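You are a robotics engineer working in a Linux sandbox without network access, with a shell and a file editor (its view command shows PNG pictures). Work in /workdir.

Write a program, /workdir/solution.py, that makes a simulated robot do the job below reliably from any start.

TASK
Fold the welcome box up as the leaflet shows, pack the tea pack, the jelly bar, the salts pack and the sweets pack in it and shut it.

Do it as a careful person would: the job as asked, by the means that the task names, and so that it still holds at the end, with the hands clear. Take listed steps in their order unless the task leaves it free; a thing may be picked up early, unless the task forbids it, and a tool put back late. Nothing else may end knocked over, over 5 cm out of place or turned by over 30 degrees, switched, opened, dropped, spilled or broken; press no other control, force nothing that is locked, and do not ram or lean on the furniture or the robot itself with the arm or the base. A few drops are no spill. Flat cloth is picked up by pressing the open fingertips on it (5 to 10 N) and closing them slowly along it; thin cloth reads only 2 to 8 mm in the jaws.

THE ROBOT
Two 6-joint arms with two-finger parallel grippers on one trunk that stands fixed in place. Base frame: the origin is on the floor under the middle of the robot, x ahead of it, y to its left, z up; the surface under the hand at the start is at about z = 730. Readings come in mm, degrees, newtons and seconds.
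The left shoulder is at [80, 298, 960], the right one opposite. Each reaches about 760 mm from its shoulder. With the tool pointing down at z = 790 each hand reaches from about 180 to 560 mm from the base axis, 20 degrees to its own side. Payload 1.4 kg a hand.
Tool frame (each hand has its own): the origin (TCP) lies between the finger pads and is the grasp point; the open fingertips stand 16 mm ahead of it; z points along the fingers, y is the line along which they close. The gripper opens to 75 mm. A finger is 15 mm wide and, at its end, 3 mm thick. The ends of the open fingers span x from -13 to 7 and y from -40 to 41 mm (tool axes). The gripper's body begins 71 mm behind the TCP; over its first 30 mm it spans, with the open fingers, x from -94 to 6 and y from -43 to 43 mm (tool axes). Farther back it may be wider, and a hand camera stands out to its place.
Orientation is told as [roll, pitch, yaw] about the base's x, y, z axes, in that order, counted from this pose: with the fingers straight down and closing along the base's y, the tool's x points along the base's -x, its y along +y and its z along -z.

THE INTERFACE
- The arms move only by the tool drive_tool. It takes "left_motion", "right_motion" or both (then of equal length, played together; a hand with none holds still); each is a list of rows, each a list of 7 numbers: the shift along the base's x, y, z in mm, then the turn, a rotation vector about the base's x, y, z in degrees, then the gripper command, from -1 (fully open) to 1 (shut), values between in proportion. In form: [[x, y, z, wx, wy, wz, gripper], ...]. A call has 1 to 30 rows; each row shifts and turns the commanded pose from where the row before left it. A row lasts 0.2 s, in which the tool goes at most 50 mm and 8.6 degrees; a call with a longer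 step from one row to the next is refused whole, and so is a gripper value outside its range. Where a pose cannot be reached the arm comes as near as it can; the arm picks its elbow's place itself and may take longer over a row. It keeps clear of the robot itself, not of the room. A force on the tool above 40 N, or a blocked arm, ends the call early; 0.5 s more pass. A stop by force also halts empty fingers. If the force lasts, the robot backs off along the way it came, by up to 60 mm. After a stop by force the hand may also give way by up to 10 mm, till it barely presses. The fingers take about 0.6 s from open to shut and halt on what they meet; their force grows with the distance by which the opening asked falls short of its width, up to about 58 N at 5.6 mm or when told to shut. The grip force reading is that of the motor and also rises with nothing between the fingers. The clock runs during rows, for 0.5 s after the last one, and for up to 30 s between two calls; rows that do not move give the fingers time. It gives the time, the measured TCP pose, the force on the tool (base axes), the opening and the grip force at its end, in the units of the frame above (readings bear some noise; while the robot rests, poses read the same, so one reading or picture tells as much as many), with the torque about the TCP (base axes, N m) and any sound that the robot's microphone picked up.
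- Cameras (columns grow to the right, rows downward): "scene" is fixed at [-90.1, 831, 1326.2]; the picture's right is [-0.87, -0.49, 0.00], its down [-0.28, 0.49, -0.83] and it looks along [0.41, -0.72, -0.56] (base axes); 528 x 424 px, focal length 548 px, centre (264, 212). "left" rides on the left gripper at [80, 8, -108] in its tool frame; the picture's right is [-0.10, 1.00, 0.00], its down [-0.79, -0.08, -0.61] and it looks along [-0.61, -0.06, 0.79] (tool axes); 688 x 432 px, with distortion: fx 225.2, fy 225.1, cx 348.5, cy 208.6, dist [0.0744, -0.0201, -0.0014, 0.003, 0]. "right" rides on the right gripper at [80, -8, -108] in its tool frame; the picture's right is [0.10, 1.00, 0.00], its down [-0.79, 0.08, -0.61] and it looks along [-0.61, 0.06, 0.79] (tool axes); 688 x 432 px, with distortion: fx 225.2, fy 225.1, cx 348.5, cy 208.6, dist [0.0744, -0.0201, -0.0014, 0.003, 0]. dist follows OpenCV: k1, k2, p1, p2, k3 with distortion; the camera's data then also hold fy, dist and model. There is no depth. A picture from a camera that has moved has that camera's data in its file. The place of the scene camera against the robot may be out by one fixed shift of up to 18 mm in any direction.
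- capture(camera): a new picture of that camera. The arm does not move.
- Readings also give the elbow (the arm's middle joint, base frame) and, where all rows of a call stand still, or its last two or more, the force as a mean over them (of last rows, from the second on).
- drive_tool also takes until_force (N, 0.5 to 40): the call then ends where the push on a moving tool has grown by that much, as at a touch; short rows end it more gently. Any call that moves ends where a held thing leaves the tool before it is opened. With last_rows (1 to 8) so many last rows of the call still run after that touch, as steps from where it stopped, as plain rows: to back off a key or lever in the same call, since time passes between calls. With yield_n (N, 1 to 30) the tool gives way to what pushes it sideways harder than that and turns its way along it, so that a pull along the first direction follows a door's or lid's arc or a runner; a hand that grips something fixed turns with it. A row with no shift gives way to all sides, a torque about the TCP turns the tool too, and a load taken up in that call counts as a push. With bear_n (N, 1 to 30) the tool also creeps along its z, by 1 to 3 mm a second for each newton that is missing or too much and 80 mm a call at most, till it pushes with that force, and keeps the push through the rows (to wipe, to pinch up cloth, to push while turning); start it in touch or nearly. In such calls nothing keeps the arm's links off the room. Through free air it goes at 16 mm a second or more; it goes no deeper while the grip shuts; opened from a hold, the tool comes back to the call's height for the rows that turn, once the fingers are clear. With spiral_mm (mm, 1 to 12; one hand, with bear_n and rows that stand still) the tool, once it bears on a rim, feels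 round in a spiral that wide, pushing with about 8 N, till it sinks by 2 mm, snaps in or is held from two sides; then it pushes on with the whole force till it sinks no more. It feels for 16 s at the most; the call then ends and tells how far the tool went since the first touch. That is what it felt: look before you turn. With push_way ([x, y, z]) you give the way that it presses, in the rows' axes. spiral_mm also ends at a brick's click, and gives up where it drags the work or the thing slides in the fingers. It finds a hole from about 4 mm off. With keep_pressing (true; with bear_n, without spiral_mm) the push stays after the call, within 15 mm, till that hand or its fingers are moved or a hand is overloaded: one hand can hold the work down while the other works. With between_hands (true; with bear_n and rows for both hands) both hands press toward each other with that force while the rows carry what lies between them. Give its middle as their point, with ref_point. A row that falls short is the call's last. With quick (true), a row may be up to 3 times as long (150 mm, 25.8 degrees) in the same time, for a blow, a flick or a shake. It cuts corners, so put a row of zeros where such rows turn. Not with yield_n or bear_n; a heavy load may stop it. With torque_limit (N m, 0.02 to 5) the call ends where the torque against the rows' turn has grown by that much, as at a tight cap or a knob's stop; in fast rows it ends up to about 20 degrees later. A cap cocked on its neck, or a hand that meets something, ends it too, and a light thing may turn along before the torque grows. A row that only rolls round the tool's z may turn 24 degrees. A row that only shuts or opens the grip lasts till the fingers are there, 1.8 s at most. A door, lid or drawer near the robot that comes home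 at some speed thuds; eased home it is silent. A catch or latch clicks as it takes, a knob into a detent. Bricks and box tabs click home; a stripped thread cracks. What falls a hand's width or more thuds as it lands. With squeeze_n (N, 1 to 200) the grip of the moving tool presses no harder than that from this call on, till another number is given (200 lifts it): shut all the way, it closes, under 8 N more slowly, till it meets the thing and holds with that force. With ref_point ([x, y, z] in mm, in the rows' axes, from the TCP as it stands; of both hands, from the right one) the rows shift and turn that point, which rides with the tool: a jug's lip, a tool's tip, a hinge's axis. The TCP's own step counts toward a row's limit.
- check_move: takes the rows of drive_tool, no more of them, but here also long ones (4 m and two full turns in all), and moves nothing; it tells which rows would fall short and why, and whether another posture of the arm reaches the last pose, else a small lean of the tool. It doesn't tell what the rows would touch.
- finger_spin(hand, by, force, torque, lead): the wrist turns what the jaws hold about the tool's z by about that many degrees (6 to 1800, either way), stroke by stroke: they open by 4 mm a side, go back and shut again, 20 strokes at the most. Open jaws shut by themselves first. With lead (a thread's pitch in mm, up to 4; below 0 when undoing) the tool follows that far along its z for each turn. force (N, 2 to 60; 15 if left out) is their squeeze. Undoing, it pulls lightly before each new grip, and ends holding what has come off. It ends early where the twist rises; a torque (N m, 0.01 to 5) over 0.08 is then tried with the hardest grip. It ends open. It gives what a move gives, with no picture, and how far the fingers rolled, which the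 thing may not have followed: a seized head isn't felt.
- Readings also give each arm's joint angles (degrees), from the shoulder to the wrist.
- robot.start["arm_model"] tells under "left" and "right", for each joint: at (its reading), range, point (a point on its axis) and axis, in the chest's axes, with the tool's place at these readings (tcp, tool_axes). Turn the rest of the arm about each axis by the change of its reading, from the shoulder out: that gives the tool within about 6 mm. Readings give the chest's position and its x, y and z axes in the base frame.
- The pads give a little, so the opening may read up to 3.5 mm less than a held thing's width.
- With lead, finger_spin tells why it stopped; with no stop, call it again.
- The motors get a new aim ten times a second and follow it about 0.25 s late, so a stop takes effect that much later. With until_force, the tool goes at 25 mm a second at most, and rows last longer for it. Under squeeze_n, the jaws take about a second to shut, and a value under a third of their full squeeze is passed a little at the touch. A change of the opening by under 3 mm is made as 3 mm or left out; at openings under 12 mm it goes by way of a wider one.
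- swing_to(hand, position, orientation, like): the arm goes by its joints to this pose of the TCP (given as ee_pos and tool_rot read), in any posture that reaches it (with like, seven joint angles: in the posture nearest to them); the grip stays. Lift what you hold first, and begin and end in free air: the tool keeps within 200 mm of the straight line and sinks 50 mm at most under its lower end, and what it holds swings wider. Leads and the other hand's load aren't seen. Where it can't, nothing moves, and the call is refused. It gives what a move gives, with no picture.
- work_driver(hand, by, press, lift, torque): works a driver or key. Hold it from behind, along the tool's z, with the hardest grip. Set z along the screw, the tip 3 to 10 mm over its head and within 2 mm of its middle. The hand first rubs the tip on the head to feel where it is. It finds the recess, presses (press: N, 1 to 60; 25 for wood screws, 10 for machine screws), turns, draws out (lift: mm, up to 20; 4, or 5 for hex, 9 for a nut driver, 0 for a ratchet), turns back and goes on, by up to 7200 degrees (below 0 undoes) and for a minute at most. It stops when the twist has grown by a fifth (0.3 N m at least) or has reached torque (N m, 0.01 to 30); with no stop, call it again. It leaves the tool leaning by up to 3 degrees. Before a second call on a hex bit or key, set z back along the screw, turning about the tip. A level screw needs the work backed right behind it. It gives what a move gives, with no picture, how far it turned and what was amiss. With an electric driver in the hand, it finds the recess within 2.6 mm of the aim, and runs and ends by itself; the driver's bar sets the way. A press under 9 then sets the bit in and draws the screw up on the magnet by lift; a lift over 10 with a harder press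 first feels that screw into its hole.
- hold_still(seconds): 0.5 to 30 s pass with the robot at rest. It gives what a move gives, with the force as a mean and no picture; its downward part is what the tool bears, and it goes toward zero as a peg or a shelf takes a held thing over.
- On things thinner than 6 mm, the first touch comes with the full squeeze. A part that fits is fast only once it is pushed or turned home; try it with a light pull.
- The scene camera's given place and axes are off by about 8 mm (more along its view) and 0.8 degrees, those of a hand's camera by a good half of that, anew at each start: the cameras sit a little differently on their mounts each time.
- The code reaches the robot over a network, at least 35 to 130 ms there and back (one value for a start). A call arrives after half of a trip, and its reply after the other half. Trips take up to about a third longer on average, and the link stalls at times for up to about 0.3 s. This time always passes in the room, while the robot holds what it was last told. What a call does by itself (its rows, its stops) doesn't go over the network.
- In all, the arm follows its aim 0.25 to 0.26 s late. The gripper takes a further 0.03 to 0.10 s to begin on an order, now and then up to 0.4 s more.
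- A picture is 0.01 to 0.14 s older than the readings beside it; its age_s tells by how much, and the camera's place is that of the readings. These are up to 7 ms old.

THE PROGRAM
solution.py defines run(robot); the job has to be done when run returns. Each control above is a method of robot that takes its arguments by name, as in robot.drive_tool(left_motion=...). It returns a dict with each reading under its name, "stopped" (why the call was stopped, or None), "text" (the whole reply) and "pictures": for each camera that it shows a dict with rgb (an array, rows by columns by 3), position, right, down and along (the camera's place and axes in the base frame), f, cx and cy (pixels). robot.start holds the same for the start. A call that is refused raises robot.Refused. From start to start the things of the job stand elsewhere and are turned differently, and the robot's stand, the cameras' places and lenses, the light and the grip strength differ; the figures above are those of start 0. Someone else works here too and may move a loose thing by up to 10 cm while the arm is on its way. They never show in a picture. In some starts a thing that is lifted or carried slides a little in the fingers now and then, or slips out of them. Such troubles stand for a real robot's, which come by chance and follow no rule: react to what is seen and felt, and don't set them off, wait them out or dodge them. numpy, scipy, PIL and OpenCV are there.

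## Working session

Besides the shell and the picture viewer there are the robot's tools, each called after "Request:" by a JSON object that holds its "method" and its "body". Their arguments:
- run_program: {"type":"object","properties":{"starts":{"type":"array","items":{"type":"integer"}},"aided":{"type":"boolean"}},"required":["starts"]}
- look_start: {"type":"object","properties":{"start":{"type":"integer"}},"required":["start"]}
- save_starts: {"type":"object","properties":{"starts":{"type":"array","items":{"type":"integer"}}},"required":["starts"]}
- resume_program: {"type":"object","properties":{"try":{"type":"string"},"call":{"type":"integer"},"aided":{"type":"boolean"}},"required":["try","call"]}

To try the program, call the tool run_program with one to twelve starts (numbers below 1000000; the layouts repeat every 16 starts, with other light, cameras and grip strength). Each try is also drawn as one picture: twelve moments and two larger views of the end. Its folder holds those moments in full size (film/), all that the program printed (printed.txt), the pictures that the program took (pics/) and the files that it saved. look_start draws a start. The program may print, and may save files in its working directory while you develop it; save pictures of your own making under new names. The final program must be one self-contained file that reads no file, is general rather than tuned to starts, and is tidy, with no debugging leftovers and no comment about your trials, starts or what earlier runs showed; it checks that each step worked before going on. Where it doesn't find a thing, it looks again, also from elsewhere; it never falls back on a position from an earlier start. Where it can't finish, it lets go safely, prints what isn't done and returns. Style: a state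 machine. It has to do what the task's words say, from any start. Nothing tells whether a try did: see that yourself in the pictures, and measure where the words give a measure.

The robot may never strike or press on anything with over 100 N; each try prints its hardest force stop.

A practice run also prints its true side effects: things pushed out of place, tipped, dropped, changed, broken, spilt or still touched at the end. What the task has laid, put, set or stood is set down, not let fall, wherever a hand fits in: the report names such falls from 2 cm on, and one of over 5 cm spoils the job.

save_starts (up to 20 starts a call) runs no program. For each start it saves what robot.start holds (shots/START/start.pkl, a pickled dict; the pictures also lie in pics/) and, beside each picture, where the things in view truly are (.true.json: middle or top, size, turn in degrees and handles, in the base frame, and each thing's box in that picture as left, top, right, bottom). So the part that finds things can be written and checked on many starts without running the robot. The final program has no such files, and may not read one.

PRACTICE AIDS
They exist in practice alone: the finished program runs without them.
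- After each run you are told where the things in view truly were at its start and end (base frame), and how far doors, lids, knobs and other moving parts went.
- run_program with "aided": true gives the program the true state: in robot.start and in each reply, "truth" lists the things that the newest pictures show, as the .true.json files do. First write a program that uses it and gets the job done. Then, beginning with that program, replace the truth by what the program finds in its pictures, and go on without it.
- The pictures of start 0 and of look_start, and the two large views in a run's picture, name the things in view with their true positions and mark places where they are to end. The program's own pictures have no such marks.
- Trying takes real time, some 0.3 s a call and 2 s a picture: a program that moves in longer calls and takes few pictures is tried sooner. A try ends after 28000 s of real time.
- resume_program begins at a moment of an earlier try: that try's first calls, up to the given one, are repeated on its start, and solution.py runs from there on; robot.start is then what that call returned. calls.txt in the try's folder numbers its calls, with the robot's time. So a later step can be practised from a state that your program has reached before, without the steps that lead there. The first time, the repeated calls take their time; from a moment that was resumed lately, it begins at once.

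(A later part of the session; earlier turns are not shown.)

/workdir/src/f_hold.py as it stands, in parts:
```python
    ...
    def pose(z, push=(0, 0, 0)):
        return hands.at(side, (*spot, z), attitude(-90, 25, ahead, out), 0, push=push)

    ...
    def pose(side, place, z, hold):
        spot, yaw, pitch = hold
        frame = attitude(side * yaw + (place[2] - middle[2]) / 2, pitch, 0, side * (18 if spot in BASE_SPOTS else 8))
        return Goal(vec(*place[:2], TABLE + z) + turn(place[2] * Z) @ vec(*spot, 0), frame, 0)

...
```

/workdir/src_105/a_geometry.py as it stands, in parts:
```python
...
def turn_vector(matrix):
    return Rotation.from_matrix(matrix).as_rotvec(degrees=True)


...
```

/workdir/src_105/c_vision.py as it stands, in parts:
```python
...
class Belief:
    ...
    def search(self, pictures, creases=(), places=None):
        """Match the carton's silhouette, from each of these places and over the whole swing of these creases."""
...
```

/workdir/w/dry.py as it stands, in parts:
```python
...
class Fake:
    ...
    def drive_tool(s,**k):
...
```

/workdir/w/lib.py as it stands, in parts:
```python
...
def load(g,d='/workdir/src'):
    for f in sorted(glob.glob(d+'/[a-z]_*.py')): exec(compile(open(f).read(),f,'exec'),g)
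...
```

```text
truly, at the start (base frame, mm): welcome box middle [361.0, -5.0, 731.0], turned -91.0 degrees; tea pack middle [442.0, 287.0, 738.0], turned -10.0 degrees; welcome box inside top [365.0, -6.0, 732.0], turned -91.0 degrees; jelly bar middle [342.0, 247.0, 738.0], turned -78.0 degrees; salts pack middle [350.0, -344.0, 738.0], turned 119.0 degrees; sweets pack middle [513.0, -325.0, 738.0], turned 50.0 degrees; welcome box left inner wall middle [364.0, 178.0, 731.0], turned to 0.0 degrees (shut 90.0, open 0.0); welcome box left wall top middle [363.0, 147.0, 731.0], turned to 0.0 degrees (shut 90.0, open 0.0); welcome box left outer wall middle [363.0, 116.0, 731.0], turned to -0.0 degrees (shut 90.0, open 0.0); welcome box left front ear middle [280.0, 111.0, 731.0], turned to -0.0 degrees (shut 90.0, open 0.0); welcome box left back ear middle [446.0, 109.0, 731.0], turned to 0.0 degrees (shut 90.0, open 0.0); welcome box right front ear middle [276.0, -120.0, 731.0], turned to -0.0 degrees (shut 90.0, open 0.0); welcome box right outer wall middle [359.0, -127.0, 731.0], turned to -0.0 degrees (shut 90.0, open 0.0); welcome box right wall top middle [358.0, -158.0, 731.0], turned to 0.0 degrees (shut 90.0, open 0.0); welcome box right inner wall middle [358.0, -189.0, 731.0], turned to 0.0 degrees (shut 90.0, open 0.0); welcome box left lid wing middle [532.0, 98.0, 731.0], turned to 0.0 degrees (shut 90.0, open 0.0)
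truly, at the end (base frame, mm): welcome box right outer wall middle [357.0, -89.0, 760.0], turned to 89.5 degrees (shut 90.0, open 0.0); welcome box right wall top middle [357.0, -87.0, 788.0], turned to 88.2 degrees (shut 90.0, open 0.0); welcome box right inner wall middle [358.0, -84.0, 760.0], turned to 91.5 degrees (shut 90.0, open 0.0); welcome box left outer wall middle [378.0, 97.0, 760.0], turned to 89.5 degrees (shut 90.0, open 0.0); welcome box left wall top middle [377.0, 94.0, 788.0], turned to 88.2 degrees (shut 90.0, open 0.0); welcome box left inner wall middle [377.0, 92.0, 760.0], turned to 91.5 degrees (shut 90.0, open 0.0); welcome box tuck flap middle [313.0, 10.0, 758.0], turned to 88.5 degrees (shut 90.0, open 0.0); welcome box front wall middle [311.0, 10.0, 759.0], turned to 89.3 degrees (shut 90.0, open 0.0); welcome box lid middle [367.0, 4.0, 786.0], turned to 91.0 degrees (shut 90.0, open 0.0)
truly, parts that move: welcome box left inner wall turns from 90 (shut) to 0 (open) degrees: 0 at the start, -0.1 to 106.8 on the way, 91.5 at the end; welcome box left wall top turns from 90 (shut) to 0 (open) degrees: 0 at the start, -0.2 to 101.1 on the way, 88.2 at the end; welcome box left outer wall turns from 90 (shut) to 0 (open) degrees: -0 at the start, -0 to 90.5 on the way, 89.5 at the end; welcome box left front ear turns from 90 (shut) to 0 (open) degrees: -0 at the start, -1.2 to 154.7 on the way, 89.5 at the end; welcome box left back ear turns from 90 (shut) to 0 (open) degrees: 0 at the start, -4.9 to 143.6 on the way, 89.5 at the end; welcome box right front ear turns from 90 (shut) to 0 (open) degrees: -0 at the start, -5.5 to 146.2 on the way, 89.5 at the end; welcome box right outer wall turns from 90 (shut) to 0 (open) degrees: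 -0 at the start, -1.8 to 90.5 on the way, 89.5 at the end; welcome box right wall top turns from 90 (shut) to 0 (open) degrees: 0 at the start, -0.2 to 101 on the way, 88.2 at the end

start 131: the program ran to its end; ended at 912 s after 581 calls; force stops 0; side effects: none; picture: runs/107_start131/film.png
truly, at the start (base frame, mm): welcome box middle [357.0, 155.0, 731.0], turned -121.0 degrees; tea pack middle [338.0, 512.0, 738.0], turned 96.0 degrees; welcome box inside top [360.0, 153.0, 732.0], turned -121.0 degrees; jelly bar middle [487.0, 358.0, 740.0], turned -106.0 degrees; salts pack middle [529.0, -125.0, 738.0], turned -167.0 degrees; sweets pack middle [302.0, -233.0, 738.0], turned 163.0 degrees; welcome box left front ear middle [345.0, 297.0, 731.0], turned to -0.0 degrees (shut 90.0, open 0.0); welcome box right inner wall middle [263.0, -2.0, 731.0], turned to 0.0 degrees (shut 90.0, open 0.0); welcome box right wall top middle [278.0, 24.0, 731.0], turned to 0.0 degrees (shut 90.0, open 0.0); welcome box left outer wall middle [419.0, 260.0, 731.0], turned to -0.0 degrees (shut 90.0, open 0.0); welcome box left wall top middle [435.0, 286.0, 731.0], turned to -0.0 degrees (shut 90.0, open 0.0); welcome box right outer wall middle [294.0, 50.0, 731.0], turned to -0.0 degrees (shut 90.0, open 0.0); welcome box left inner wall middle [451.0, 312.0, 731.0], turned to -0.0 degrees (shut 90.0, open 0.0); welcome box right back ear middle [369.0, 13.0, 731.0], turned to 0.0 degrees (shut 90.0, open 0.0); welcome box front wall middle [284.0, 198.0, 731.0], turned to 0.0 degrees (shut 90.0, open 0.0); welcome box right front ear middle [226.0, 98.0, 731.0], turned to -0.0 degrees (shut 90.0, open 0.0)
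truly, at the end (base frame, mm): welcome box middle [383.0, 3.0, 731.0], turned -93.0 degrees; welcome box right outer wall middle [378.0, -90.0, 760.0], turned to 89.5 degrees (shut 90.0, open 0.0); welcome box right wall top middle [379.0, -88.0, 788.0], turned to 88.2 degrees (shut 90.0, open 0.0); welcome box left wall top middle [388.0, 95.0, 788.0], turned to 87.4 degrees (shut 90.0, open 0.0); welcome box left outer wall middle [388.0, 97.0, 760.0], turned to 89.5 degrees (shut 90.0, open 0.0); welcome box right inner wall middle [379.0, -85.0, 760.0], turned to 91.5 degrees (shut 90.0, open 0.0); welcome box left inner wall middle [388.0, 92.0, 760.0], turned to 92.3 degrees (shut 90.0, open 0.0); welcome box left lid wing middle [387.0, 87.0, 765.0], turned to 93.0 degrees (shut 90.0, open 0.0); welcome box tuck flap middle [329.0, 6.0, 758.0], turned to 88.7 degrees (shut 90.0, open 0.0); welcome box front wall middle [327.0, 6.0, 759.0], turned to 89.2 degrees (shut 90.0, open 0.0); welcome box lid middle [383.0, 3.0, 786.0], turned to 90.9 degrees (shut 90.0, open 0.0); welcome box back wall middle [439.0, 0.0, 760.0], turned to 91.3 degrees (shut 90.0, open 0.0); welcome box leaflet middle [765.0, 71.0, 863.0], turned -81.0 degrees
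truly, parts that move: welcome box left front ear turns from 90 (shut) to 0 (open) degrees: -0 at the start, -1.2 to 149.1 on the way, 89.5 at the end; welcome box right inner wall turns from 90 (shut) to 0 (open) degrees: 0 at the start, -1.3 to 108.8 on the way, 91.5 at the end; welcome box right wall top turns from 90 (shut) to 0 (open) degrees: 0 at the start, -1.3 to 101.8 on the way, 88.2 at the end; welcome box left outer wall turns from 90 (shut) to 0 (open) degrees: -0 at the start, -0 to 90.5 on the way, 89.5 at the end; welcome box left wall top turns from 90 (shut) to 0 (open) degrees: -0 at the start, -0.4 to 101.3 on the way, 87.4 at the end; welcome box right outer wall turns from 90 (shut) to 0 (open) degrees: -0 at the start, -2.6 to 90.5 on the way, 89.5 at the end; welcome box left inner wall turns from 90 (shut) to 0 (open) degrees: -0 at the start, -0.1 to 109.4 on the way, 92.3 at the end; welcome box right back ear turns from 90 (shut) to 0 (open) degrees: 0 at the start, -6 to 148.7 on the way, 89.5 at the end

start 132: the program ran to its end; ended at 856 s after 550 calls; force stops 0; side effects: none; picture: runs/107_start132/film.png
truly, at the start (base frame, mm): welcome box middle [350.0, -69.0, 731.0], turned -94.0 degrees; tea pack middle [452.0, 247.0, 738.0], turned 178.0 degrees; welcome box inside top [354.0, -69.0, 732.0], turned -94.0 degrees; jelly bar middle [391.0, 353.0, 738.0], turned 121.0 degrees; salts pack middle [450.0, -242.0, 740.0], turned 82.0 degrees; sweets pack middle [369.0, -354.0, 738.0], turned -112.0 degrees; welcome box right outer wall middle [341.0, -190.0, 731.0], turned to 0.0 degrees (shut 90.0, open 0.0); welcome box right wall top middle [339.0, -221.0, 731.0], turned to 0.0 degrees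 (shut 90.0, open 0.0); welcome box left wall top middle [360.0, 84.0, 731.0], turned to 0.0 degrees (shut 90.0, open 0.0); welcome box left inner wall middle [362.0, 114.0, 731.0], turned to 0.0 degrees (shut 90.0, open 0.0); welcome box left outer wall middle [358.0, 53.0, 731.0], turned to -0.0 degrees (shut 90.0, open 0.0); welcome box left front ear middle [275.0, 52.0, 731.0], turned to -0.0 degrees (shut 90.0, open 0.0); welcome box right inner wall middle [337.0, -251.0, 731.0], turned to 0.0 degrees (shut 90.0, open 0.0); welcome box right back ear middle [425.0, -190.0, 731.0], turned to -0.0 degrees (shut 90.0, open 0.0); welcome box right front ear middle [259.0, -178.0, 731.0], turned to -0.0 degrees (shut 90.0, open 0.0); welcome box left back ear middle [440.0, 41.0, 731.0], turned to 0.0 degrees (shut 90.0, open 0.0)
truly, at the end (base frame, mm): welcome box left outer wall middle [376.0, 92.0, 760.0], turned to 89.6 degrees (shut 90.0, open 0.0); welcome box left wall top middle [376.0, 90.0, 788.0], turned to 87.2 degrees (shut 90.0, open 0.0); welcome box left inner wall middle [375.0, 87.0, 760.0], turned to 92.5 degrees (shut 90.0, open 0.0); welcome box right outer wall middle [354.0, -94.0, 760.0], turned to 89.5 degrees (shut 90.0, open 0.0); welcome box right wall top middle [355.0, -92.0, 788.0], turned to 91.7 degrees (shut 90.0, open 0.0); welcome box left lid wing middle [374.0, 82.0, 765.0], turned to 95.1 degrees (shut 90.0, open 0.0); welcome box right inner wall middle [355.0, -89.0, 760.0], turned to 88.0 degrees (shut 90.0, open 0.0); welcome box tuck flap middle [311.0, 5.0, 758.0], turned to 88.6 degrees (shut 90.0, open 0.0); welcome box front wall middle [309.0, 5.0, 759.0], turned to 89.3 degrees (shut 90.0, open 0.0); welcome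 box lid middle [365.0, -1.0, 786.0], turned to 91.0 degrees (shut 90.0, open 0.0); welcome box leaflet middle [795.0, 112.0, 863.0], turned -87.0 degrees
truly, parts that move: welcome box right outer wall turns from 90 (shut) to 0 (open) degrees: 0 at the start, -0.5 to 90.5 on the way, 89.5 at the end; welcome box right wall top turns from 90 (shut) to 0 (open) degrees: 0 at the start, -0.3 to 100.5 on the way, 91.7 at the end; welcome box left wall top turns from 90 (shut) to 0 (open) degrees: 0 at the start, -0.2 to 102.5 on the way, 87.2 at the end; welcome box left inner wall turns from 90 (shut) to 0 (open) degrees: 0 at the start, 0 to 107.2 on the way, 92.5 at the end; welcome box left outer wall turns from 90 (shut) to 0 (open) degrees: -0 at the start, -0 to 90.5 on the way, 89.6 at the end; welcome box left front ear turns from 90 (shut) to 0 (open) degrees: -0 at the start, -9.2 to 154.8 on the way, 89.5 at the end; welcome box right inner wall turns from 90 (shut) to 0 (open) degrees: 0 at the start, -0.1 to 109.5 on the way, 88 at the end; welcome box right back ear turns from 90 (shut) to 0 (open) degrees: -0 at the start, -5 to 142.6 on the way, 89.5 at the end

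start 133: the program ran to its end; ended at 570 s after 332 calls; force stops 0; side effects: none; picture: runs/107_start133/film.png
truly, at the start (base frame, mm): welcome box middle [357.0, 130.0, 731.0], turned -112.0 degrees; tea pack middle [432.0, 424.0, 738.0], turned 29.0 degrees; welcome box inside top [361.0, 128.0, 732.0], turned -112.0 degrees; jelly bar middle [218.0, 331.0, 738.0], turned -163.0 degrees; salts pack middle [207.0, -199.0, 738.0], turned 61.0 degrees; sweets pack middle [580.0, -103.0, 738.0], turned 108.0 degrees; welcome box right inner wall middle [288.0, -40.0, 731.0], turned to 0.0 degrees (shut 90.0, open 0.0); welcome box right wall top middle [300.0, -12.0, 731.0], turned to 0.0 degrees (shut 90.0, open 0.0); welcome box right outer wall middle [311.0, 17.0, 731.0], turned to -0.0 degrees (shut 90.0, open 0.0); welcome box right front ear middle [237.0, 54.0, 731.0], turned to -0.0 degrees (shut 90.0, open 0.0); welcome box left inner wall middle [426.0, 300.0, 731.0], turned to 0.0 degrees (shut 90.0, open 0.0); welcome box left wall top middle [415.0, 272.0, 731.0], turned to 0.0 degrees (shut 90.0, open 0.0); welcome box right back ear middle [391.0, -8.0, 731.0], turned to 0.0 degrees (shut 90.0, open 0.0); welcome box left front ear middle [324.0, 268.0, 731.0], turned to -0.0 degrees (shut 90.0, open 0.0); welcome box left outer wall middle [403.0, 243.0, 731.0], turned to -0.0 degrees (shut 90.0, open 0.0); welcome box front wall middle [279.0, 162.0, 731.0], turned to 0.0 degrees (shut 90.0, open 0.0)
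truly, at the end (base frame, mm): welcome box middle [372.0, -4.0, 731.0], turned -95.0 degrees; tea pack middle [432.0, 424.0, 738.0], turned 29.0 degrees; welcome box inside top [376.0, -5.0, 732.0], turned -95.0 degrees; salts pack middle [367.0, -322.0, 738.0], turned 1.0 degrees; sweets pack middle [488.0, -322.0, 738.0], turned 91.0 degrees; welcome box left inner wall middle [387.0, 160.0, 786.0], turned to 1.0 degrees (shut 90.0, open 0.0); welcome box left wall top middle [385.0, 136.0, 767.0], turned to 0.9 degrees (shut 90.0, open 0.0); welcome box right inner wall middle [356.0, -187.0, 731.0], turned to 0.0 degrees (shut 90.0, open 0.0); welcome box right wall top middle [358.0, -156.0, 731.0], turned to -0.0 degrees (shut 90.0, open 0.0); welcome box right front ear middle [321.0, -94.0, 765.0], turned to 83.5 degrees (shut 90.0, open 0.0); welcome box left front ear middle [338.0, 92.0, 765.0], turned to 86.1 degrees (shut 90.0, open 0.0); welcome box left outer wall middle [383.0, 112.0, 748.0], turned to 37.0 degrees (shut 90.0, open 0.0); welcome box right lid wing middle [481.0, -120.0, 826.0], turned to -16.1 degrees (shut 90.0, open 0.0); welcome box left lid wing middle [496.0, 91.0, 829.0], turned to -0.3 degrees (shut 90.0, open 0.0); welcome box right outer wall middle [361.0, -126.0, 731.0], turned to 0.0 degrees (shut 90.0, open 0.0); welcome box right back ear middle [412.0, -102.0, 767.0], turned to 83.6 degrees (shut 90.0, open 0.0)
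truly, parts that move: welcome box right inner wall turns from 90 (shut) to 0 (open) degrees: 0 at the start, 0 to 0.2 on the way, 0 at the end; welcome box right wall top turns from 90 (shut) to 0 (open) degrees: 0 at the start, -0.1 to 0 on the way, -0 at the end; welcome box right outer wall turns from 90 (shut) to 0 (open) degrees: -0 at the start, -1.5 to 3.9 on the way, 0 at the end; welcome box right front ear turns from 90 (shut) to 0 (open) degrees: -0 at the start, -5.4 to 143.2 on the way, 83.5 at the end; welcome box left inner wall turns from 90 (shut) to 0 (open) degrees: 0 at the start, 0 to 6.3 on the way, 1 at the end; welcome box left wall top turns from 90 (shut) to 0 (open) degrees: 0 at the start, -0.4 to 6.8 on the way, 0.9 at the end; welcome box right back ear turns from 90 (shut) to 0 (open) degrees: 0 at the start, -3.8 to 143.5 on the way, 83.6 at the end; welcome box left front ear turns from 90 (shut) to 0 (open) degrees: -0 at the start, -1.1 to 147 on the way, 86.1 at the end

start 134: the program ran to its end; ended at 951 s after 606 calls; force stops 0; side effects: none; picture: runs/107_start134/film.png
truly, at the start (base frame, mm): welcome box middle [378.0, 159.0, 731.0], turned -92.0 degrees; tea pack middle [400.0, 441.0, 738.0], turned -56.0 degrees; welcome box inside top [382.0, 159.0, 732.0], turned -92.0 degrees; jelly bar middle [593.0, 319.0, 738.0], turned -72.0 degrees; salts pack middle [278.0, -123.0, 738.0], turned 2.0 degrees; sweets pack middle [462.0, -115.0, 738.0], turned -167.0 degrees; welcome box right front ear middle [291.0, 47.0, 731.0], turned to -0.0 degrees (shut 90.0, open 0.0); welcome box right inner wall middle [371.0, -24.0, 731.0], turned to 0.0 degrees (shut 90.0, open 0.0); welcome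 box right wall top middle [372.0, 7.0, 731.0], turned to 0.0 degrees (shut 90.0, open 0.0); welcome box right outer wall middle [373.0, 37.0, 731.0], turned to 0.0 degrees (shut 90.0, open 0.0); welcome box front wall middle [294.0, 162.0, 731.0], turned to 0.0 degrees (shut 90.0, open 0.0); welcome box right back ear middle [457.0, 41.0, 731.0], turned to 0.0 degrees (shut 90.0, open 0.0); welcome box left front ear middle [299.0, 278.0, 731.0], turned to -0.0 degrees (shut 90.0, open 0.0); welcome box left outer wall middle [382.0, 281.0, 731.0], turned to -0.0 degrees (shut 90.0, open 0.0); welcome box left wall top middle [383.0, 312.0, 731.0], turned to 0.0 degrees (shut 90.0, open 0.0); welcome box left inner wall middle [384.0, 342.0, 731.0], turned to 0.0 degrees (shut 90.0, open 0.0)
truly, at the end (base frame, mm): welcome box right outer wall middle [358.0, -89.0, 760.0], turned to 89.5 degrees (shut 90.0, open 0.0); welcome box right wall top middle [358.0, -87.0, 788.0], turned to 88.2 degrees (shut 90.0, open 0.0); welcome box left outer wall middle [371.0, 97.0, 760.0], turned to 89.5 degrees (shut 90.0, open 0.0); welcome box left wall top middle [371.0, 95.0, 788.0], turned to 88.4 degrees (shut 90.0, open 0.0); welcome box right inner wall middle [358.0, -84.0, 760.0], turned to 91.5 degrees (shut 90.0, open 0.0); welcome box left inner wall middle [371.0, 92.0, 760.0], turned to 91.4 degrees (shut 90.0, open 0.0); welcome box left lid wing middle [370.0, 87.0, 765.0], turned to 94.9 degrees (shut 90.0, open 0.0); welcome box tuck flap middle [310.0, 8.0, 758.0], turned to 88.6 degrees (shut 90.0, open 0.0); welcome box front wall middle [308.0, 8.0, 759.0], turned to 89.2 degrees (shut 90.0, open 0.0); welcome box lid middle [364.0, 4.0, 786.0], turned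 to 91.0 degrees (shut 90.0, open 0.0); welcome box leaflet middle [770.0, 49.0, 863.0], turned -84.0 degrees
truly, parts that move: welcome box right front ear turns from 90 (shut) to 0 (open) degrees: -0 at the start, -4.7 to 147.2 on the way, 89.5 at the end; welcome box right inner wall turns from 90 (shut) to 0 (open) degrees: 0 at the start, 0 to 107.7 on the way, 91.5 at the end; welcome box right wall top turns from 90 (shut) to 0 (open) degrees: 0 at the start, -0.1 to 100.7 on the way, 88.2 at the end; welcome box right outer wall turns from 90 (shut) to 0 (open) degrees: 0 at the start, -0.7 to 90.5 on the way, 89.5 at the end; welcome box front wall turns from 90 (shut) to 0 (open) degrees: 0 at the start, 0 to 142.5 on the way, 89.2 at the end; welcome box right back ear turns from 90 (shut) to 0 (open) degrees: 0 at the start, -4.2 to 145.5 on the way, 89.5 at the end; welcome box left front ear turns from 90 (shut) to 0 (open) degrees: -0 at the start, -9.1 to 150.7 on the way, 89.5 at the end; welcome box left outer wall turns from 90 (shut) to 0 (open) degrees: -0 at the start, -0.1 to 90.5 on the way, 89.5 at the end

start 129: the program ran to its end; ended at 1020 s after 647 calls; force stops 0; side effects: none; picture: runs/107_start129/film.png
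truly, at the start (base frame, mm): welcome box middle [313.0, 71.0, 731.0], turned -111.0 degrees; tea pack middle [283.0, 348.0, 738.0], turned 120.0 degrees; welcome box inside top [317.0, 70.0, 732.0], turned -111.0 degrees; jelly bar middle [399.0, 442.0, 738.0], turned -157.0 degrees; salts pack middle [315.0, -234.0, 738.0], turned -178.0 degrees; sweets pack middle [516.0, -223.0, 738.0], turned 165.0 degrees; welcome box right back ear middle [348.0, -67.0, 731.0], turned to 0.0 degrees (shut 90.0, open 0.0); welcome box left outer wall middle [358.0, 185.0, 731.0], turned to -0.0 degrees (shut 90.0, open 0.0); welcome box left wall top middle [369.0, 213.0, 731.0], turned to 0.0 degrees (shut 90.0, open 0.0); welcome box left front ear middle [278.0, 209.0, 731.0], turned to -0.0 degrees (shut 90.0, open 0.0); welcome box left inner wall middle [380.0, 242.0, 731.0], turned to 0.0 degrees (shut 90.0, open 0.0); welcome box right outer wall middle [269.0, -42.0, 731.0], turned to -0.0 degrees (shut 90.0, open 0.0); welcome box right wall top middle [257.0, -71.0, 731.0], turned to 0.0 degrees (shut 90.0, open 0.0); welcome box right inner wall middle [246.0, -99.0, 731.0], turned to 0.0 degrees (shut 90.0, open 0.0); welcome box right lid wing middle [432.0, -90.0, 731.0], turned to 0.0 degrees (shut 90.0, open 0.0); welcome box left back ear middle [433.0, 148.0, 731.0], turned to 0.0 degrees (shut 90.0, open 0.0)
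truly, at the end (base frame, mm): welcome box right wall top middle [387.0, -83.0, 788.0], turned to 89.0 degrees (shut 90.0, open 0.0); welcome box right outer wall middle [387.0, -85.0, 760.0], turned to 89.5 degrees (shut 90.0, open 0.0); welcome box left outer wall middle [368.0, 101.0, 760.0], turned to 89.5 degrees (shut 90.0, open 0.0); welcome box left wall top middle [368.0, 99.0, 788.0], turned to 88.3 degrees (shut 90.0, open 0.0); welcome box right inner wall middle [386.0, -80.0, 760.0], turned to 90.4 degrees (shut 90.0, open 0.0); welcome box left inner wall middle [368.0, 96.0, 760.0], turned to 91.1 degrees (shut 90.0, open 0.0); welcome box right lid wing middle [385.0, -75.0, 765.0], turned to 95.2 degrees (shut 90.0, open 0.0); welcome box tuck flap middle [323.0, 2.0, 758.0], turned to 88.6 degrees (shut 90.0, open 0.0); welcome box front wall middle [321.0, 2.0, 759.0], turned to 89.2 degrees (shut 90.0, open 0.0); welcome box lid middle [377.0, 8.0, 786.0], turned to 90.9 degrees (shut 90.0, open 0.0); welcome box leaflet middle [699.0, 199.0, 863.0], turned -71.0 degrees
truly, parts that move: welcome box right back ear turns from 90 (shut) to 0 (open) degrees: 0 at the start, -6.8 to 141.6 on the way, 89.5 at the end; welcome box left outer wall turns from 90 (shut) to 0 (open) degrees: -0 at the start, -0 to 90.5 on the way, 89.5 at the end; welcome box left wall top turns from 90 (shut) to 0 (open) degrees: 0 at the start, -0.3 to 101.1 on the way, 88.3 at the end; welcome box left front ear turns from 90 (shut) to 0 (open) degrees: -0 at the start, -1.3 to 151.1 on the way, 89.5 at the end; welcome box left inner wall turns from 90 (shut) to 0 (open) degrees: 0 at the start, 0 to 110.4 on the way, 91.1 at the end; welcome box right outer wall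 turns from 90 (shut) to 0 (open) degrees: -0 at the start, -3.3 to 90.5 on the way, 89.5 at the end; welcome box right wall top turns from 90 (shut) to 0 (open) degrees: 0 at the start, -1 to 101.2 on the way, 89 at the end; welcome box right inner wall turns from 90 (shut) to 0 (open) degrees: 0 at the start, -0.8 to 107.9 on the way, 90.4 at the end
```

```bash
cd /workdir; for d in runs/107_*; do echo "${d#runs/107_start}: locks=$(grep -c '^# LOCK' $d/out.txt) $(grep -E '^(While|Gave|EXC)' $d/out.txt | sed -E 's/While ([a-z]+ [a-z]+ ?[a-z]*)[^:]*:/\1:/; s/locking the side: INJECT/I/' | cut -c1-70 | tr '\n' ';' | cut -c1-330)"; done; grep -E '^(#|While|!!|Gave)' runs/107_start133/out.txt | tail -12 | cut -c1-190
```

```text
129: locks=4 I A;I B0;
131: locks=4 I A;I B1;
132: locks=4 I A;I B0;
133: locks=0 folding up the: the finger doesn't catch the edge;Gave up: folding up the side walls didn't work. Not done: folding up t;
134: locks=4 clearing the packs: the carton isn't where it was;I A;I B0;
139: locks=5 I A;locking the side: a pose was out of reach;I B1;
140: locks=4 I A;I B1;
141: locks=4 clearing the packs: the pack isn't in the fingers;I A;I B1;
142: locks=4 I A;I B0;
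152: locks=4 clearing the packs: the pack isn't in the fingers;I A;I B0;
153: locks=4 I A;I B0;
159: locks=4 I A;I B0;
# BACK_WALL 79-119 t=156 B(383 5 0)28 RLW=-16
# FRONT_WALL 119-163 t=220 B(403 11 0)0 RBE=9 RFE=18 RLW=-16
# FRONT_WALL 163-179 t=269 B(375 -3 0)-5 RFE=6 RLW=-16
# EARS 179-202 t=325 B(375 -3 0)-5 RBE=84 RFE=84
# EARS 202-225 t=382 B(375 -3 0)-5 LBE=80 LFE=86 RBE=84 RFE=84
# SIDE_WALLS 225-248 t=419 B(374 -7 0)-5 LBE=80 LFE=86 LOW=38 RBE=84 RFE=84
# SIDE_WALLS 248-263 t=450 B(374 -7 0)-5 LBE=80 LFE=86 LOW=38 RBE=84 RFE=84
While folding up the side walls: the finger doesn't catch the edge
# SIDE_WALLS 263-298 t=502 B(374 -6 0)-5 LBE=80 LFE=86 LOW=37 RBE=84 RFE=84
# SIDE_WALLS 298-313 t=534 B(373 -5 0)-5 LBE=80 LFE=86 LOW=37 RBE=84 RFE=84
# SIDE_WALLS 313-328 t=565 B(372 -4 0)-5 LBE=80 LFE=86 LOW=37 RBE=84 RFE=84
Gave up: folding up the side walls didn't work. Not done: folding up the side walls; locking the side walls; packing; folding the lid's wings; shutting the lid
```

```bash
cd /workdir; E=1 N=70 bash w/f.sh 107_start133 229 312 150 'L..|R[BFL].|FW|BW' | grep -v 'park\|withdr\|inspec'; sed -n '1,75p' src/g_walls.py
```

```text
229 hold_d:34 r(-12 28 0) e(3 0 8) F(-1 -1 4) B(375 -3 0)-5
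230 hold_d:35 r(-13 30 -2) e(2 -3 -3) F(1 1 13) B(375 -3 0)-5
231 pry_up:24 l(2 252 99) e(-2 3 4) F(-1 0 0) w70.0 B(375 -3 0)-5
232 pry_up:26 l(4 221 34) e(-1 2 4) F(-1 0 0) w70.0 B(375 -3 0)-5
233 pry_up:27 look l d (1 1 2) err (-10 0 -1) FW~79/69 BW~54/58 LFE~92/86 LOW~4/0 ROW~6/0
234 pry_up:28 l(3 220 -1) e(-1 2 -1) F(0 1 0) w70.0 B(375 -3 0)-5
235 pry_up:30 l(5 206 0) e(-1 -2 0) F(0 4 0) w70.6 B(375 -3 0)-5
236 pry_up:33 l(4 206 0) e(-1 -2 0) F(0 4 -1) w70.6 B(375 -3 0)-5
237 pry_up:34 l(5 205 10) e(0 -4 2) F(2 3 0) w70.6 B(375 -3 0)-5
238 pry_up:37 l(-9 203 5) e(0 -6 4) F(0 3 1) w70.6 B(375 -3 0)-5
239 push_s:20 l(-10 166 9) e(1 2 3) F(0 2 -1) w70.3 B(374 -7 0)-5
240 push_s:21 l(-16 95 53) e(-1 -4 5) F(0 1 -1) w70.3 B(374 -7 0)-5
241 raise_:29 l(-17 220 95) e(-2 0 2) F(0 -1 -1) w70.0 B(374 -7 0)-5
243 let_go:40 r(-13 30 107) e(2 -2 1) F(-1 0 0) B(374 -7 0)-5
244 let_go:41 r(-34 240 134) e(1 0 4) F(0 1 0) w59.9 B(374 -7 0)-5
= 246 review 0.65  err (-8 -1 0) FW~78/nan BW~55/nan LOW~42/38 ROW~7/0
249 hold_d:31 l(-17 29 113) e(-2 1 3) F(0 1 0) B(374 -7 0)-5
250 hold_d:32 look l d (4 0 -2) err (-9 0 0) FW~78/69 BW~55/59 LFE~91/86 LOW~42/38 LIW~-4/1
251 hold_d:33 l(-17 28 25) e(-2 0 5) F(0 1 2) B(374 -7 0)-5
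252 hold_d:34 l(-17 28 -1) e(-2 0 7) F(0 2 4) B(374 -7 0)-5
253 hold_d:35 l(-18 32 -3) e(-3 4 -4) F(0 -1 10) B(374 -7 0)-5
254 push_s:20 r(-9 165 12) e(1 -1 5) F(0 -1 -2) w68.9 B(374 -7 0)-5
255 push_s:21 r(-12 88 56) e(4 11 9) F(-1 0 -1) w68.9 B(374 -7 0)-5
256 raise_:29 r(-17 220 94) e(-2 0 2) F(2 0 -1) w68.9 B(374 -7 0)-5
258 let_go:40 l(-19 29 107) e(-4 2 0) F(0 0 -1) B(374 -7 0)-5
259 let_go:41 l(-35 240 134) e(0 0 4) F(-1 0 0) w60.2 B(374 -7 0)-5
= 261 review 0.65  err (-6 1 0) FW~78/nan BW~55/nan ROW~6/0
264 hold_d:31 l(-16 30 114) e(-1 2 4) F(0 1 0) B(374 -7 0)-5
265 hold_d:32 look l d (4 1 -2) err (-8 1 0) FW~78/69 LFE~90/86 LOW~43/38 LWT~-3/1 LIW~-5/1 RIW~-5/0
266 hold_d:33 l(-16 29 24) e(-1 1 4) F(0 -1 0) B(374 -7 0)-5
267 hold_d:34 l(-14 30 -1) e(2 2 7) F(0 0 2) B(374 -7 0)-5
268 hold_d:35 l(-16 32 -3) e(0 4 -5) F(1 -2 9) B(374 -7 0)-5
269 pry_up:24 r(4 250 99) e(-1 -1 4) F(-1 0 0) w69.7 B(374 -7 0)-5
270 pry_up:26 r(5 222 36) e(-1 -3 6) F(-2 0 0) w69.7 B(374 -7 0)-5
271 pry_up:27 look r d (0 0 1) err (-8 1 0) FW~78/69 BW~55/59 LFE~90/86 LOW~43/38 LIW~-5/1 ROW~5/0 RWT~-4/0 RIW~-4/0
272 pry_up:28 r(7 220 2) e(1 -2 2) F(0 0 1) w69.7 B(374 -7 0)-5
273 pry_up:30 r(13 185 5) e(10 22 2) F(-1 0 -1) w69.7 B(374 -7 0)-5
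274 pry_up:33 r(13 187 6) e(9 21 2) F(1 0 -1) w69.7 B(374 -7 0)-5
275 pry_up:34 r(15 184 20) e(12 24 8) F(0 -1 0) w69.7 B(374 -7 0)-5
276 pry_up:40 r(-6 153 45) e(-1 0 2) F(-1 0 -1) w69.7 B(374 -7 0)-5
277 pry_up:26 r(5 219 38) e(0 0 4) F(0 0 1) w69.7 B(374 -7 0)-5
278 pry_up:27 look r d (0 1 0) err (-8 0 0) FW~78/69 LFE~90/86 LOW~43/38 LIW~-5/1 ROW~5/0 RWT~-4/0 RIW~-4/0
279 pry_up:28 r(7 218 -1) e(2 0 -5) F(-1 0 3) w69.7 B(374 -7 0)-5
280 pry_up:30 r(6 204 1) e(1 4 1) F(-2 -5 0) w70.0 B(374 -6 0)-5
281 pry_up:33 r(10 192 3) e(7 16 1) F(0 1 0) w69.7 B(374 -6 0)-5
282 pry_up:34 r(16 183 19) e(13 25 9) F(2 0 -1) w69.7 B(374 -6 0)-5
283 pry_up:40 r(-5 152 46) e(0 -1 3) F(0 0 -1) w69.7 B(374 -6 0)-5
284 pry_up:26 r(5 220 37) e(0 -1 5) F(-1 0 0) w69.7 B(374 -6 0)-5
285 pry_up:27 look r d (0 0 0) err (-8 -1 0) FW~78/69 LOW~43/38 LIW~-5/1 ROW~5/0
286 pry_up:28 r(8 218 -1) e(3 0 -2) F(0 0 3) w69.7 B(374 -6 0)-5
287 pry_up:30 r(6 204 0) e(2 4 0) F(-1 -4 1) w70.0 B(374 -6 0)-5
288 pry_up:33 r(6 196 2) e(2 12 1) F(0 1 0) w69.7 B(374 -6 0)-5
289 pry_up:34 r(14 184 17) e(11 24 9) F(-1 0 0) w69.7 B(374 -6 0)-5
290 pry_up:40 r(-9 153 43) e(-3 -1 1) F(0 -1 -1) w69.7 B(374 -6 0)-5
= 296 review 0.62  err (-7 0 0) FW~79/nan BW~55/nan LOW~43/37 LWT~-4/1 LIW~-6/1 ROW~8/0 RWT~-6/-0 RIW~-7/0
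299 hold_d:31 l(-18 31 115) e(-3 3 5) F(0 1 0) B(374 -6 0)-5
300 hold_d:32 look l d (3 -1 -2) err (-9 1 0) FW~79/69 BW~55/59 LOW~43/37 LWT~-4/1 LIW~-6/1 RIW~-7/0
301 hold_d:33 l(-15 30 25) e(0 2 5) F(0 -1 0) B(374 -6 0)-5



# ----------------------------------------------------------------------------- front wall, back wall and ears

WALL_NAME = {FRONT: "front", BACK: "back"}
EAR_NAME = {FRONT: "front ear", BACK: "back ear"}


def at_edge(hands, side, edge, width, inward, z, pitch, lean, push=0, press=0, yaw=0, anchor=TIP):
    """The outer finger at the edge of a flat panel, pushing inward and pressing down."""
    point = vec(edge[0] + TIP[0] - anchor[0], edge[1] - inward, z)
    return hands.at(side, point, attitude(yaw, pitch, 0, lean), width, 1, (0, -push, -press), anchor)


def pry_up(hands, side, edge, width, push):
    """Lift a cut edge off the table with the heel of a finger, then slip the finger's tip under it.

    The edge slides off the heel if it is lifted far, so heights count from where the table is felt; that is returned.
    """
    def heel(inward, z, pitch=-6, push=0, press=0, yaw=-10):
        return at_edge(hands, side, edge, width, inward, floor + z, pitch, 5, push, press, yaw, HEEL)

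    floor = 0
    hands.move({side: heel(-40, 95, 5)})
    for touch in (3, 7, 7):
        hands.move({side: heel(-10, 30)})
        hands.look(side)
        hands.move({side: [heel(-10, 0), heel(-9, 0, press=touch)]}, speed=TOUCH_SPEED)
        floor = np.clip(hands.point(side)[2] + 1, -10, 4)
        hands.move({side: heel(1, 0, -6, push, 2)}, speed=60, rest=1)
        hands.press_on(side, -Y, 0.5)
        floor = np.clip(hands.point(side)[2] + 1, -10, 4)
        hands.move({side: heel(1, 0, -6, push, 0.5)})
        hands.move({side: [heel(0, 2, -6, push), heel(0, 6, 10, push), heel(0, 7.5, 25, push)]}, speed=60)
        if hands.point(side)[1] > edge[1] - 18:
            tip = at_edge(hands, side, edge, width, 0, floor, 25, 8, push, 1.5, 4)
            hands.move({side: [heel(0, 7.5, 25, push, yaw=4), tip]}, speed=60)
        if hands.point(side)[1] > edge[1] - 20:
            return floor
        hands.move({side: hands.here(side).shifted(25 * Z)})
    raise Interrupted("the finger doesn't catch the edge")


def wall_axes(end, angle):
    """Directions up a wall and away from its inner face."""
    return vec(end * cosd(angle), 0, sind(angle)), vec(-end * sind(angle), 0, cosd(angle))


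def on_ear(hands, side, end, wall, ear, slant, width=0, sense=1, back=0, press=0, lift=0, finger=0, spot=(30, 17)):
    """The fingers on either face of an ear, slanting from its tip toward its wall's top."""
    up, inward = wall_axes(end, wall)
    along = Y * cosd(ear) + inward * sind(ear)
    z, x = -(cosd(slant) * along + sind(slant) * up), sense * (sind(slant) * along - cosd(slant) * up)
    point = vec(BASE_X * end, 90.5, CARD / 2) + spot[0] * up + spot[1] * along - back * z
    return hands.at(side, point, np.array([x, np.cross(z, x), z]).T, width, finger, lift * inward - press * Z, MID)


def lift_by_ear(hands, side, end, slant):
    """Pinch the ear of a flat wall and lift that wall to 42 degrees, while the other hand holds the base."""
    hold_down(hands, -side, *(((-30, 35), 15, -4, 10, 1.4) if end == BACK else ((-25, 35), 17, 0, 10)))
    edge, first_slant = (67 if end == BACK else -91, 140.5), 0 if end == BACK else 25
    floor = min(pry_up(hands, side, edge, 60, 5), 0)
    keys = (3, 1, 15, 30, 3, 0.5), (15, 3, 5 + first_slant / 3, 57, 2), (27, 4, first_slant, 57, 1)
    hands.move({side: [at_edge(hands, side, edge, 60, inward, floor + z, *more) for inward, z, *more in keys]},
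               speed=70)

    def pose(wall, width, **more):
        return on_ear(hands, side, end, wall, 33, np.interp(wall, (0, 42), (first_slant, slant)), width, end, **more)

    hands.move({side: [pose(0, width, finger=end) for width in (45, 30, 15, 4)]}, speed=25, rest=1)
    hands.move({side: [pose(wall, 4, lift=0.5 + wall / 13) for wall in (10, 20, 30, 42)]}, speed=60, rest=2)
    hands.move({side: [pose(42, 0, lift=3.5), pose(42, 0)]}, speed=60)
    let_go(hands, -side)
    hands.move({-side: parked(hands, -side).shifted(-side * 45 * Y)})
```

```bash
cd /workdir; cat > w/ez.py <<'EOF'
import re,glob,sys,numpy as np
for f in sorted(sum((glob.glob(f'/workdir/runs/{r}*/out.txt') for r in sys.argv[1:]),[])):
    E={'l':[],'r':[]}
    for l in open(f):
        if re.match(r'  \d+ (inspect|park|view_from|hover|pry_up:2[46]|hold_down:31)',l):
            for s,e in re.findall(r'([lr])\([^)]*\) e\(([^)]*)\)',l): E[s].append([int(x) for x in e.split()])
    if len(E['l'])<5: continue
    print(f.split('/')[-2],' | '.join(f"{np.round(np.mean(E[s],0),1)} sd{np.round(np.std(E[s],0),1)[2]}" for s in 'lr'))
EOF
python3 w/ez.py 107 105 099; grep -E '^  [0-9]+ (view_from|park|inspect)' runs/107_start133/out.txt | sed -E 's/ F\([^)]*\)//g; s/ B\(.*//' | head -14
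```

```text
099_start33 [-0.5 -0.7 -0.4] sd1.1 | [0.1 0.1 0.1] sd1.1
099_start36 [ 0.8  0.2 -0.4] sd1.0 | [-0.7  1.4  0.9] sd1.4
099_start46 [-0.6  0.9  0.3] sd1.5 | [ 0.5  0.6 -0.6] sd1.4
099_start47 [ 0.3  0.4 -0.6] sd1.5 | [-0.3 -0.1 -0.3] sd1.8
099_start48 [ 2.5 -0.7 -1.9] sd1.9 | [-0.2  2.3  0.9] sd1.4
099_start50 [-1.   1.3 -0.3] sd1.4 | [0.  0.4 0.7] sd1.1
099_start53 [-1.6  0.  -1.6] sd1.2 | [-2.4  0.2  1.2] sd1.2
099_start54 [-1.7  0.9  0.6] sd1.7 | [ 1.  -1.1  0.2] sd1.0
099_start56 [-0.2  0.3  0.7] sd1.6 | [-0.5 -0.4 -0.7] sd1.1
099_start57 [-0.7 -0.1 -0.2] sd1.4 | [-0.2 -0.3 -0.4] sd1.1
099_start60 [-2.   1.7 -0.7] sd1.5 | [ 0.8 -0.8  1.1] sd2.4
099_start77 [-0.8  1.5  0.7] sd1.8 | [-0.1  0.3  0.5] sd1.3
105_start118 [-0.8  0.7  0.6] sd1.9 | [-0.4  0.7 -0.5] sd1.5
105_start120 [-1.5 -0.1 -1.4] sd2.4 | [0.1 0.1 0.9] sd2.5
105_start121 [-0.2  1.4  1.5] sd1.6 | [ 0.6 -2.3  0.2] sd1.4
105_start122 [-1.7  2.4 -0.5] sd2.1 | [-0.   0.9  0.3] sd1.6
105_start123 [1.5 0.3 1.7] sd2.6 | [ 0.5  0.  -0.8] sd1.0
105_start124 [-0.2 -0.   0.4] sd1.7 | [-0.6 -1.2  1. ] sd1.6
105_start126 [-0.5  0.5 -0.2] sd1.3 | [-0.9  2.2  0.4] sd1.6
105_start130 [-0.4  0.6  0.9] sd1.6 | [-0.6 -1.3 -0.5] sd1.3
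105_start135 [0.  0.8 0.5] sd2.1 | [ 0.7 -0.   0.2] sd1.3
105_start136 [-0.2  1.1 -2.9] sd2.3 | [ 0.3  3.7 -0.8] sd1.4
105_start137 [ 1.1  0.1 -0.1] sd1.3 | [-0.1  0.1  0.4] sd1.6
105_start143 [ 1.3  2.2 -2.9] sd1.9 | [-1.3  0.2 -0.4] sd1.4
107_start129 [-1.   0.2 -0.4] sd1.3 | [ 0.7 -0.6  0.6] sd1.5
107_start131 [0.5 1.4 1.4] sd1.1 | [ 1.7 -0.  -0. ] sd1.5
107_start132 [ 0.3 -1.  -0.8] sd1.2 | [ 0.2 -0.2  0.3] sd1.0
107_start133 [-1.2  1.1  3.3] sd1.1 | [ 0.4 -0.9  2.6] sd2.2
107_start134 [0.1 0.5 0.1] sd1.7 | [-1.4  0.2 -0.2] sd1.1
107_start139 [-1.2  0.2 -0.2] sd1.3 | [-0.6 -0.4 -0.3] sd1.5
107_start140 [ 1.2  0.1 -0.8] sd1.4 | [0.9 0.1 0. ] sd1.4
107_start141 [-0.9  0.7  0.3] sd1.4 | [ 0.1  1.  -0.5] sd1.3
107_start142 [ 0.5 -1.5  0. ] sd1.2 | [-2.9 -0.3  0.4] sd1.3
107_start152 [-0.3  0.6 -0.9] sd1.5 | [-1.5  0.8 -0.1] sd1.2
107_start153 [-0.   1.5  0.1] sd1.3 | [-1.6 -0.4 -0.2] sd1.7
107_start159 [1.7 1.8 1.5] sd1.2 | [-1.5 -1.3 -1.3] sd1.5
  1 view_from:85 l(401 172 201) e(1 2 1) | r(398 171 200) e(-2 -1 0)
  4 view_from:85 l(-166 173 222) e(1 1 2) | r(91 459 220) e(2 -1 0)
  50 view_from:85 l(-6 172 182) e(0 1 1) | r(-31 169 180) e(-1 -1 0)
  67 view_from:85 l(-6 174 182) e(0 3 2) | r(-28 170 182) e(2 -2 1)
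  79 park:20 l(-36 239 131) e(0 -1 1) w59.9 | r(-36 239 127) e(-1 0 -3) w59.9
  116 inspect:64 l(-36 241 132) e(-1 1 2) w60.5 | r(-35 240 128) e(0 0 -2) w60.2
  119 park:20 l(-34 240 134) e(1 0 4) w60.5 | r(-36 242 132) e(0 -2 2) w60.2
  132 inspect:64 l(-34 239 133) e(1 -1 3) w59.4 | r(-35 240 132) e(0 0 2) w59.9
  135 park:20 l(-35 241 132) e(0 1 2) w59.4 | r(-35 240 133) e(0 0 3) w59.9
  160 inspect:64 l(-36 242 134) e(-1 2 4) w59.4 | r(-34 242 130) e(1 -2 0) w59.6
  163 park:20 l(-36 240 133) e(-1 0 3) w59.4 | r(-34 242 130) e(1 -2 0) w59.6
  176 inspect:64 l(-36 241 132) e(-1 1 2) w59.4 | r(-35 240 132) e(0 0 2) w59.9
  179 park:20 l(-37 240 133) e(-2 0 3) w59.4 | r(-33 239 133) e(2 0 3) w59.9
  196 park:20 r(-35 240 133) e(0 0 3) w60.2
```

```bash
cd /workdir/w; cat > dr.py <<'EOF'
from aid import *
for r in sys.argv[1:]:
    print(r)
    for f in sorted(glob.glob(f'/workdir/runs/{r}/mark_*.pkl'),key=lambda s:int(re.search(r'mark_(\d+)',s)[1]))[::2]:
        m=pickle.load(open(f,'rb')); a=pickle.loads(m['job'][0])['arms']
        print(' ',m['n'],' | '.join(f"{a[s].pose[0]-a[s].told[0]} {turn_vector(a[s].pose[1]@a[s].told[1].T)}" for s in SIDES))
EOF
python3 dr.py 107_start133 105_start136; sed -n 1,45p ../src/f_hold.py
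```

```text
107_start133
  0 [0. 0. 0.] [0. 0. 0.] | [0. 0. 0.] [0. 0. 0.]
  13 [0.5 0.8 1.6] [ 0.3 -0.   0.1] | [-1.7 -1.2 -1. ] [ 0.2  0.4 -0. ]
  35 [0.2 0.9 1.8] [0.3 0.1 0.1] | [-1.7 -1.9 -2.9] [ 0.1  0.3 -0. ]
  69 [-0.2  2.9  1.9] [-0.3  0.   0. ] | [ 2.  -1.6  1.1] [ 0.3 -0.1 -0.1]
  119 [0.8 0.4 3.6] [-0.4  0.  -0. ] | [ 0.7 -1.9  2. ] [ 0.  -0.2 -0.2]
  179 [-1.7 -0.3  2.5] [-0.2 -0.4 -0. ] | [2.7 0.3 2.6] [0.2 0.2 0.5]
  225 [-2.   1.1  1.4] [-0.4  0.3 -0.3] | [2.2 1.2 3. ] [ 0.4 -0.1  0.2]
  263 [-1.2 -0.2  4. ] [-0.6 -0.3 -0.2] | [-0.8 -1.9  3.5] [ 0.3 -0.3  0. ]
  313 [-1.6 -0.5  3.1] [-0.6  0.1 -0.5] | [ 1.2 -1.5  4.6] [ 0.2 -0.3 -0.2]
105_start136
  0 [0. 0. 0.] [0. 0. 0.] | [0. 0. 0.] [0. 0. 0.]
  17 [ 1.1  0.4 -1. ] [ 0.4 -0.1 -0.1] | [ 0.7  1.8 -2.1] [0.1 0.  0.1]
  45 [-2.4  0.   0.2] [-0.6  0.1 -0.2] | [-1.7  1.   1.9] [0.1 0.1 0.2]
  72 [-2.8  1.5 -2.9] [ 0.1  0.2 -0.2] | [-2.7  3.5 -1.4] [ 0.   0.3 -0.2]
  149 [0.5 2.  0.6] [ 0.1 -0.4 -0. ] | [ 0.4 -0.2  0.3] [0.1 0.3 0.2]
  188 [ 1.6  1.7 -1. ] [-0.3 -0.3 -0.5] | [ 1.   1.5 -2.2] [0.2 0.1 0.1]
  234 [ 0.1  2.  -2.2] [-0.3 -0.3 -0.1] | [ 0.7  3.  -0.8] [ 0.1 -0.3 -0.1]
  320 [-0.5  0.6 -2.3] [ 0.1 -0.3 -0.3] | [ 0.6  3.9 -0.7] [-0.  -0.1  0.1]
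  413 [-0.3  1.5 -5.4] [-0.1 -0.1 -0. ] | [0.7 6.6 0. ] [-0.  -0.3 -0.1]
  430 [-0.5  0.8 -2.2] [ 0.2  0.3 -0.2] | [0.9 6.8 0.1] [-0.  -0.3 -0.1]
  447 [ 1.  -0.1 -3.2] [-0.1 -0.4  0.2] | [ 1.1  4.8 -3.9] [-0.3  0.5  0.2]
  464 [ 1.2 -0.2 -3.1] [-0.1 -0.4  0.2] | [-0.   3.7 -5. ] [-0.3  0.4  0.1]
  512 [-1.1 -0.3 -3.8] [-0.1 -0.3 -0.1] | [ 1.3  5.1 -0.7] [-0.  -0.2 -0.2]
  575 [-1.3  0.4 -5. ] [-0.1 -0.3 -0.1] | [ 1.4  6.  -1.5] [-0.4 -0.3  0.1]


# ----------------------------------------------------------------------------- holding and dragging the carton

HOME = vec(364, 0, 0)
BASE_SPOTS = both_halves([(-10, 46)])
SIDE_SPOTS = both_halves([(-10, 185), (10, 180), (-10, 170)])
FLAT_SPOTS = SIDE_SPOTS + both_halves([(0, 120), (-85, 105), (-88, 45), (0, 70), (85, 110), (170, 60), (245, 40)])


def parked(hands, side, width=60):
    return hands.at(side, (-35, 240, 130), attitude(0, 5), width)


def beside(hands, side, width=0):
    return hands.at(side, (-28, 185, 135), attitude(-80, 12), width)


def park(hands, *sides):
    hands.move({side: parked(hands, side) for side in sides})
    for side in sides:
        if not hands.arms[side].told_known:
            hands.renew(side)


def hold_down(hands, side, spot=(-15, 28), force=15, ahead=0, out=8, drift=0):
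    """Press on the base with the shut fingers."""
    def pose(z, push=(0, 0, 0)):
        return hands.at(side, (*spot, z), attitude(-90, 25, ahead, out), 0, push=push)

    hands.move({side: [beside(hands, side), pose(110)]})
    hands.look(side)
    hands.move({side: pose(20)}, speed=130)
    hands.move({side: pose(-8)}, speed=TOUCH_SPEED)
    hands.move({side: pose(CARD, (0, drift, -force))}, speed=130)


def let_go(hands, side):
    goal = hands.goal[side]
    hands.move({side: [goal.shifted(), goal.shifted(105 * Z)]}, speed=120)
    hands.move({side: [beside(hands, side, 40), parked(hands, side)]})


def carry(hands, target, steps):
    """Move the believed carton step by step to target = (x, y, yaw), yielding the share of the way."""
```

```bash
cd /workdir; cat > solution.py <<'EOF'
import numpy as np
def run(robot):
    p=np.array(robot.start['left_ee_pos']); print(p)
    for step in (0.04,-0.04,0.004,0.46,-0.46):
        for k in range(10 if abs(step)<.1 else 3):
            r=robot.drive_tool(left_motion=[[step,step,step,0,0,0,-1]]*30)
        q=np.array(r['left_ee_pos']); print(step,step*30*(k+1),q-p); p=q
    for k in range(12):
        r=robot.drive_tool(left_motion=[[8,6,-5,0,0,3,-1]]*10)
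        r=robot.drive_tool(left_motion=[[-8,-6,5,0,0,-3,-1]]*10)
        print(np.round(np.array(r['left_ee_pos'])-p,1),end=' ')
    print(); print(r['text'][:900])
EOF
```

```text
(no output)
```

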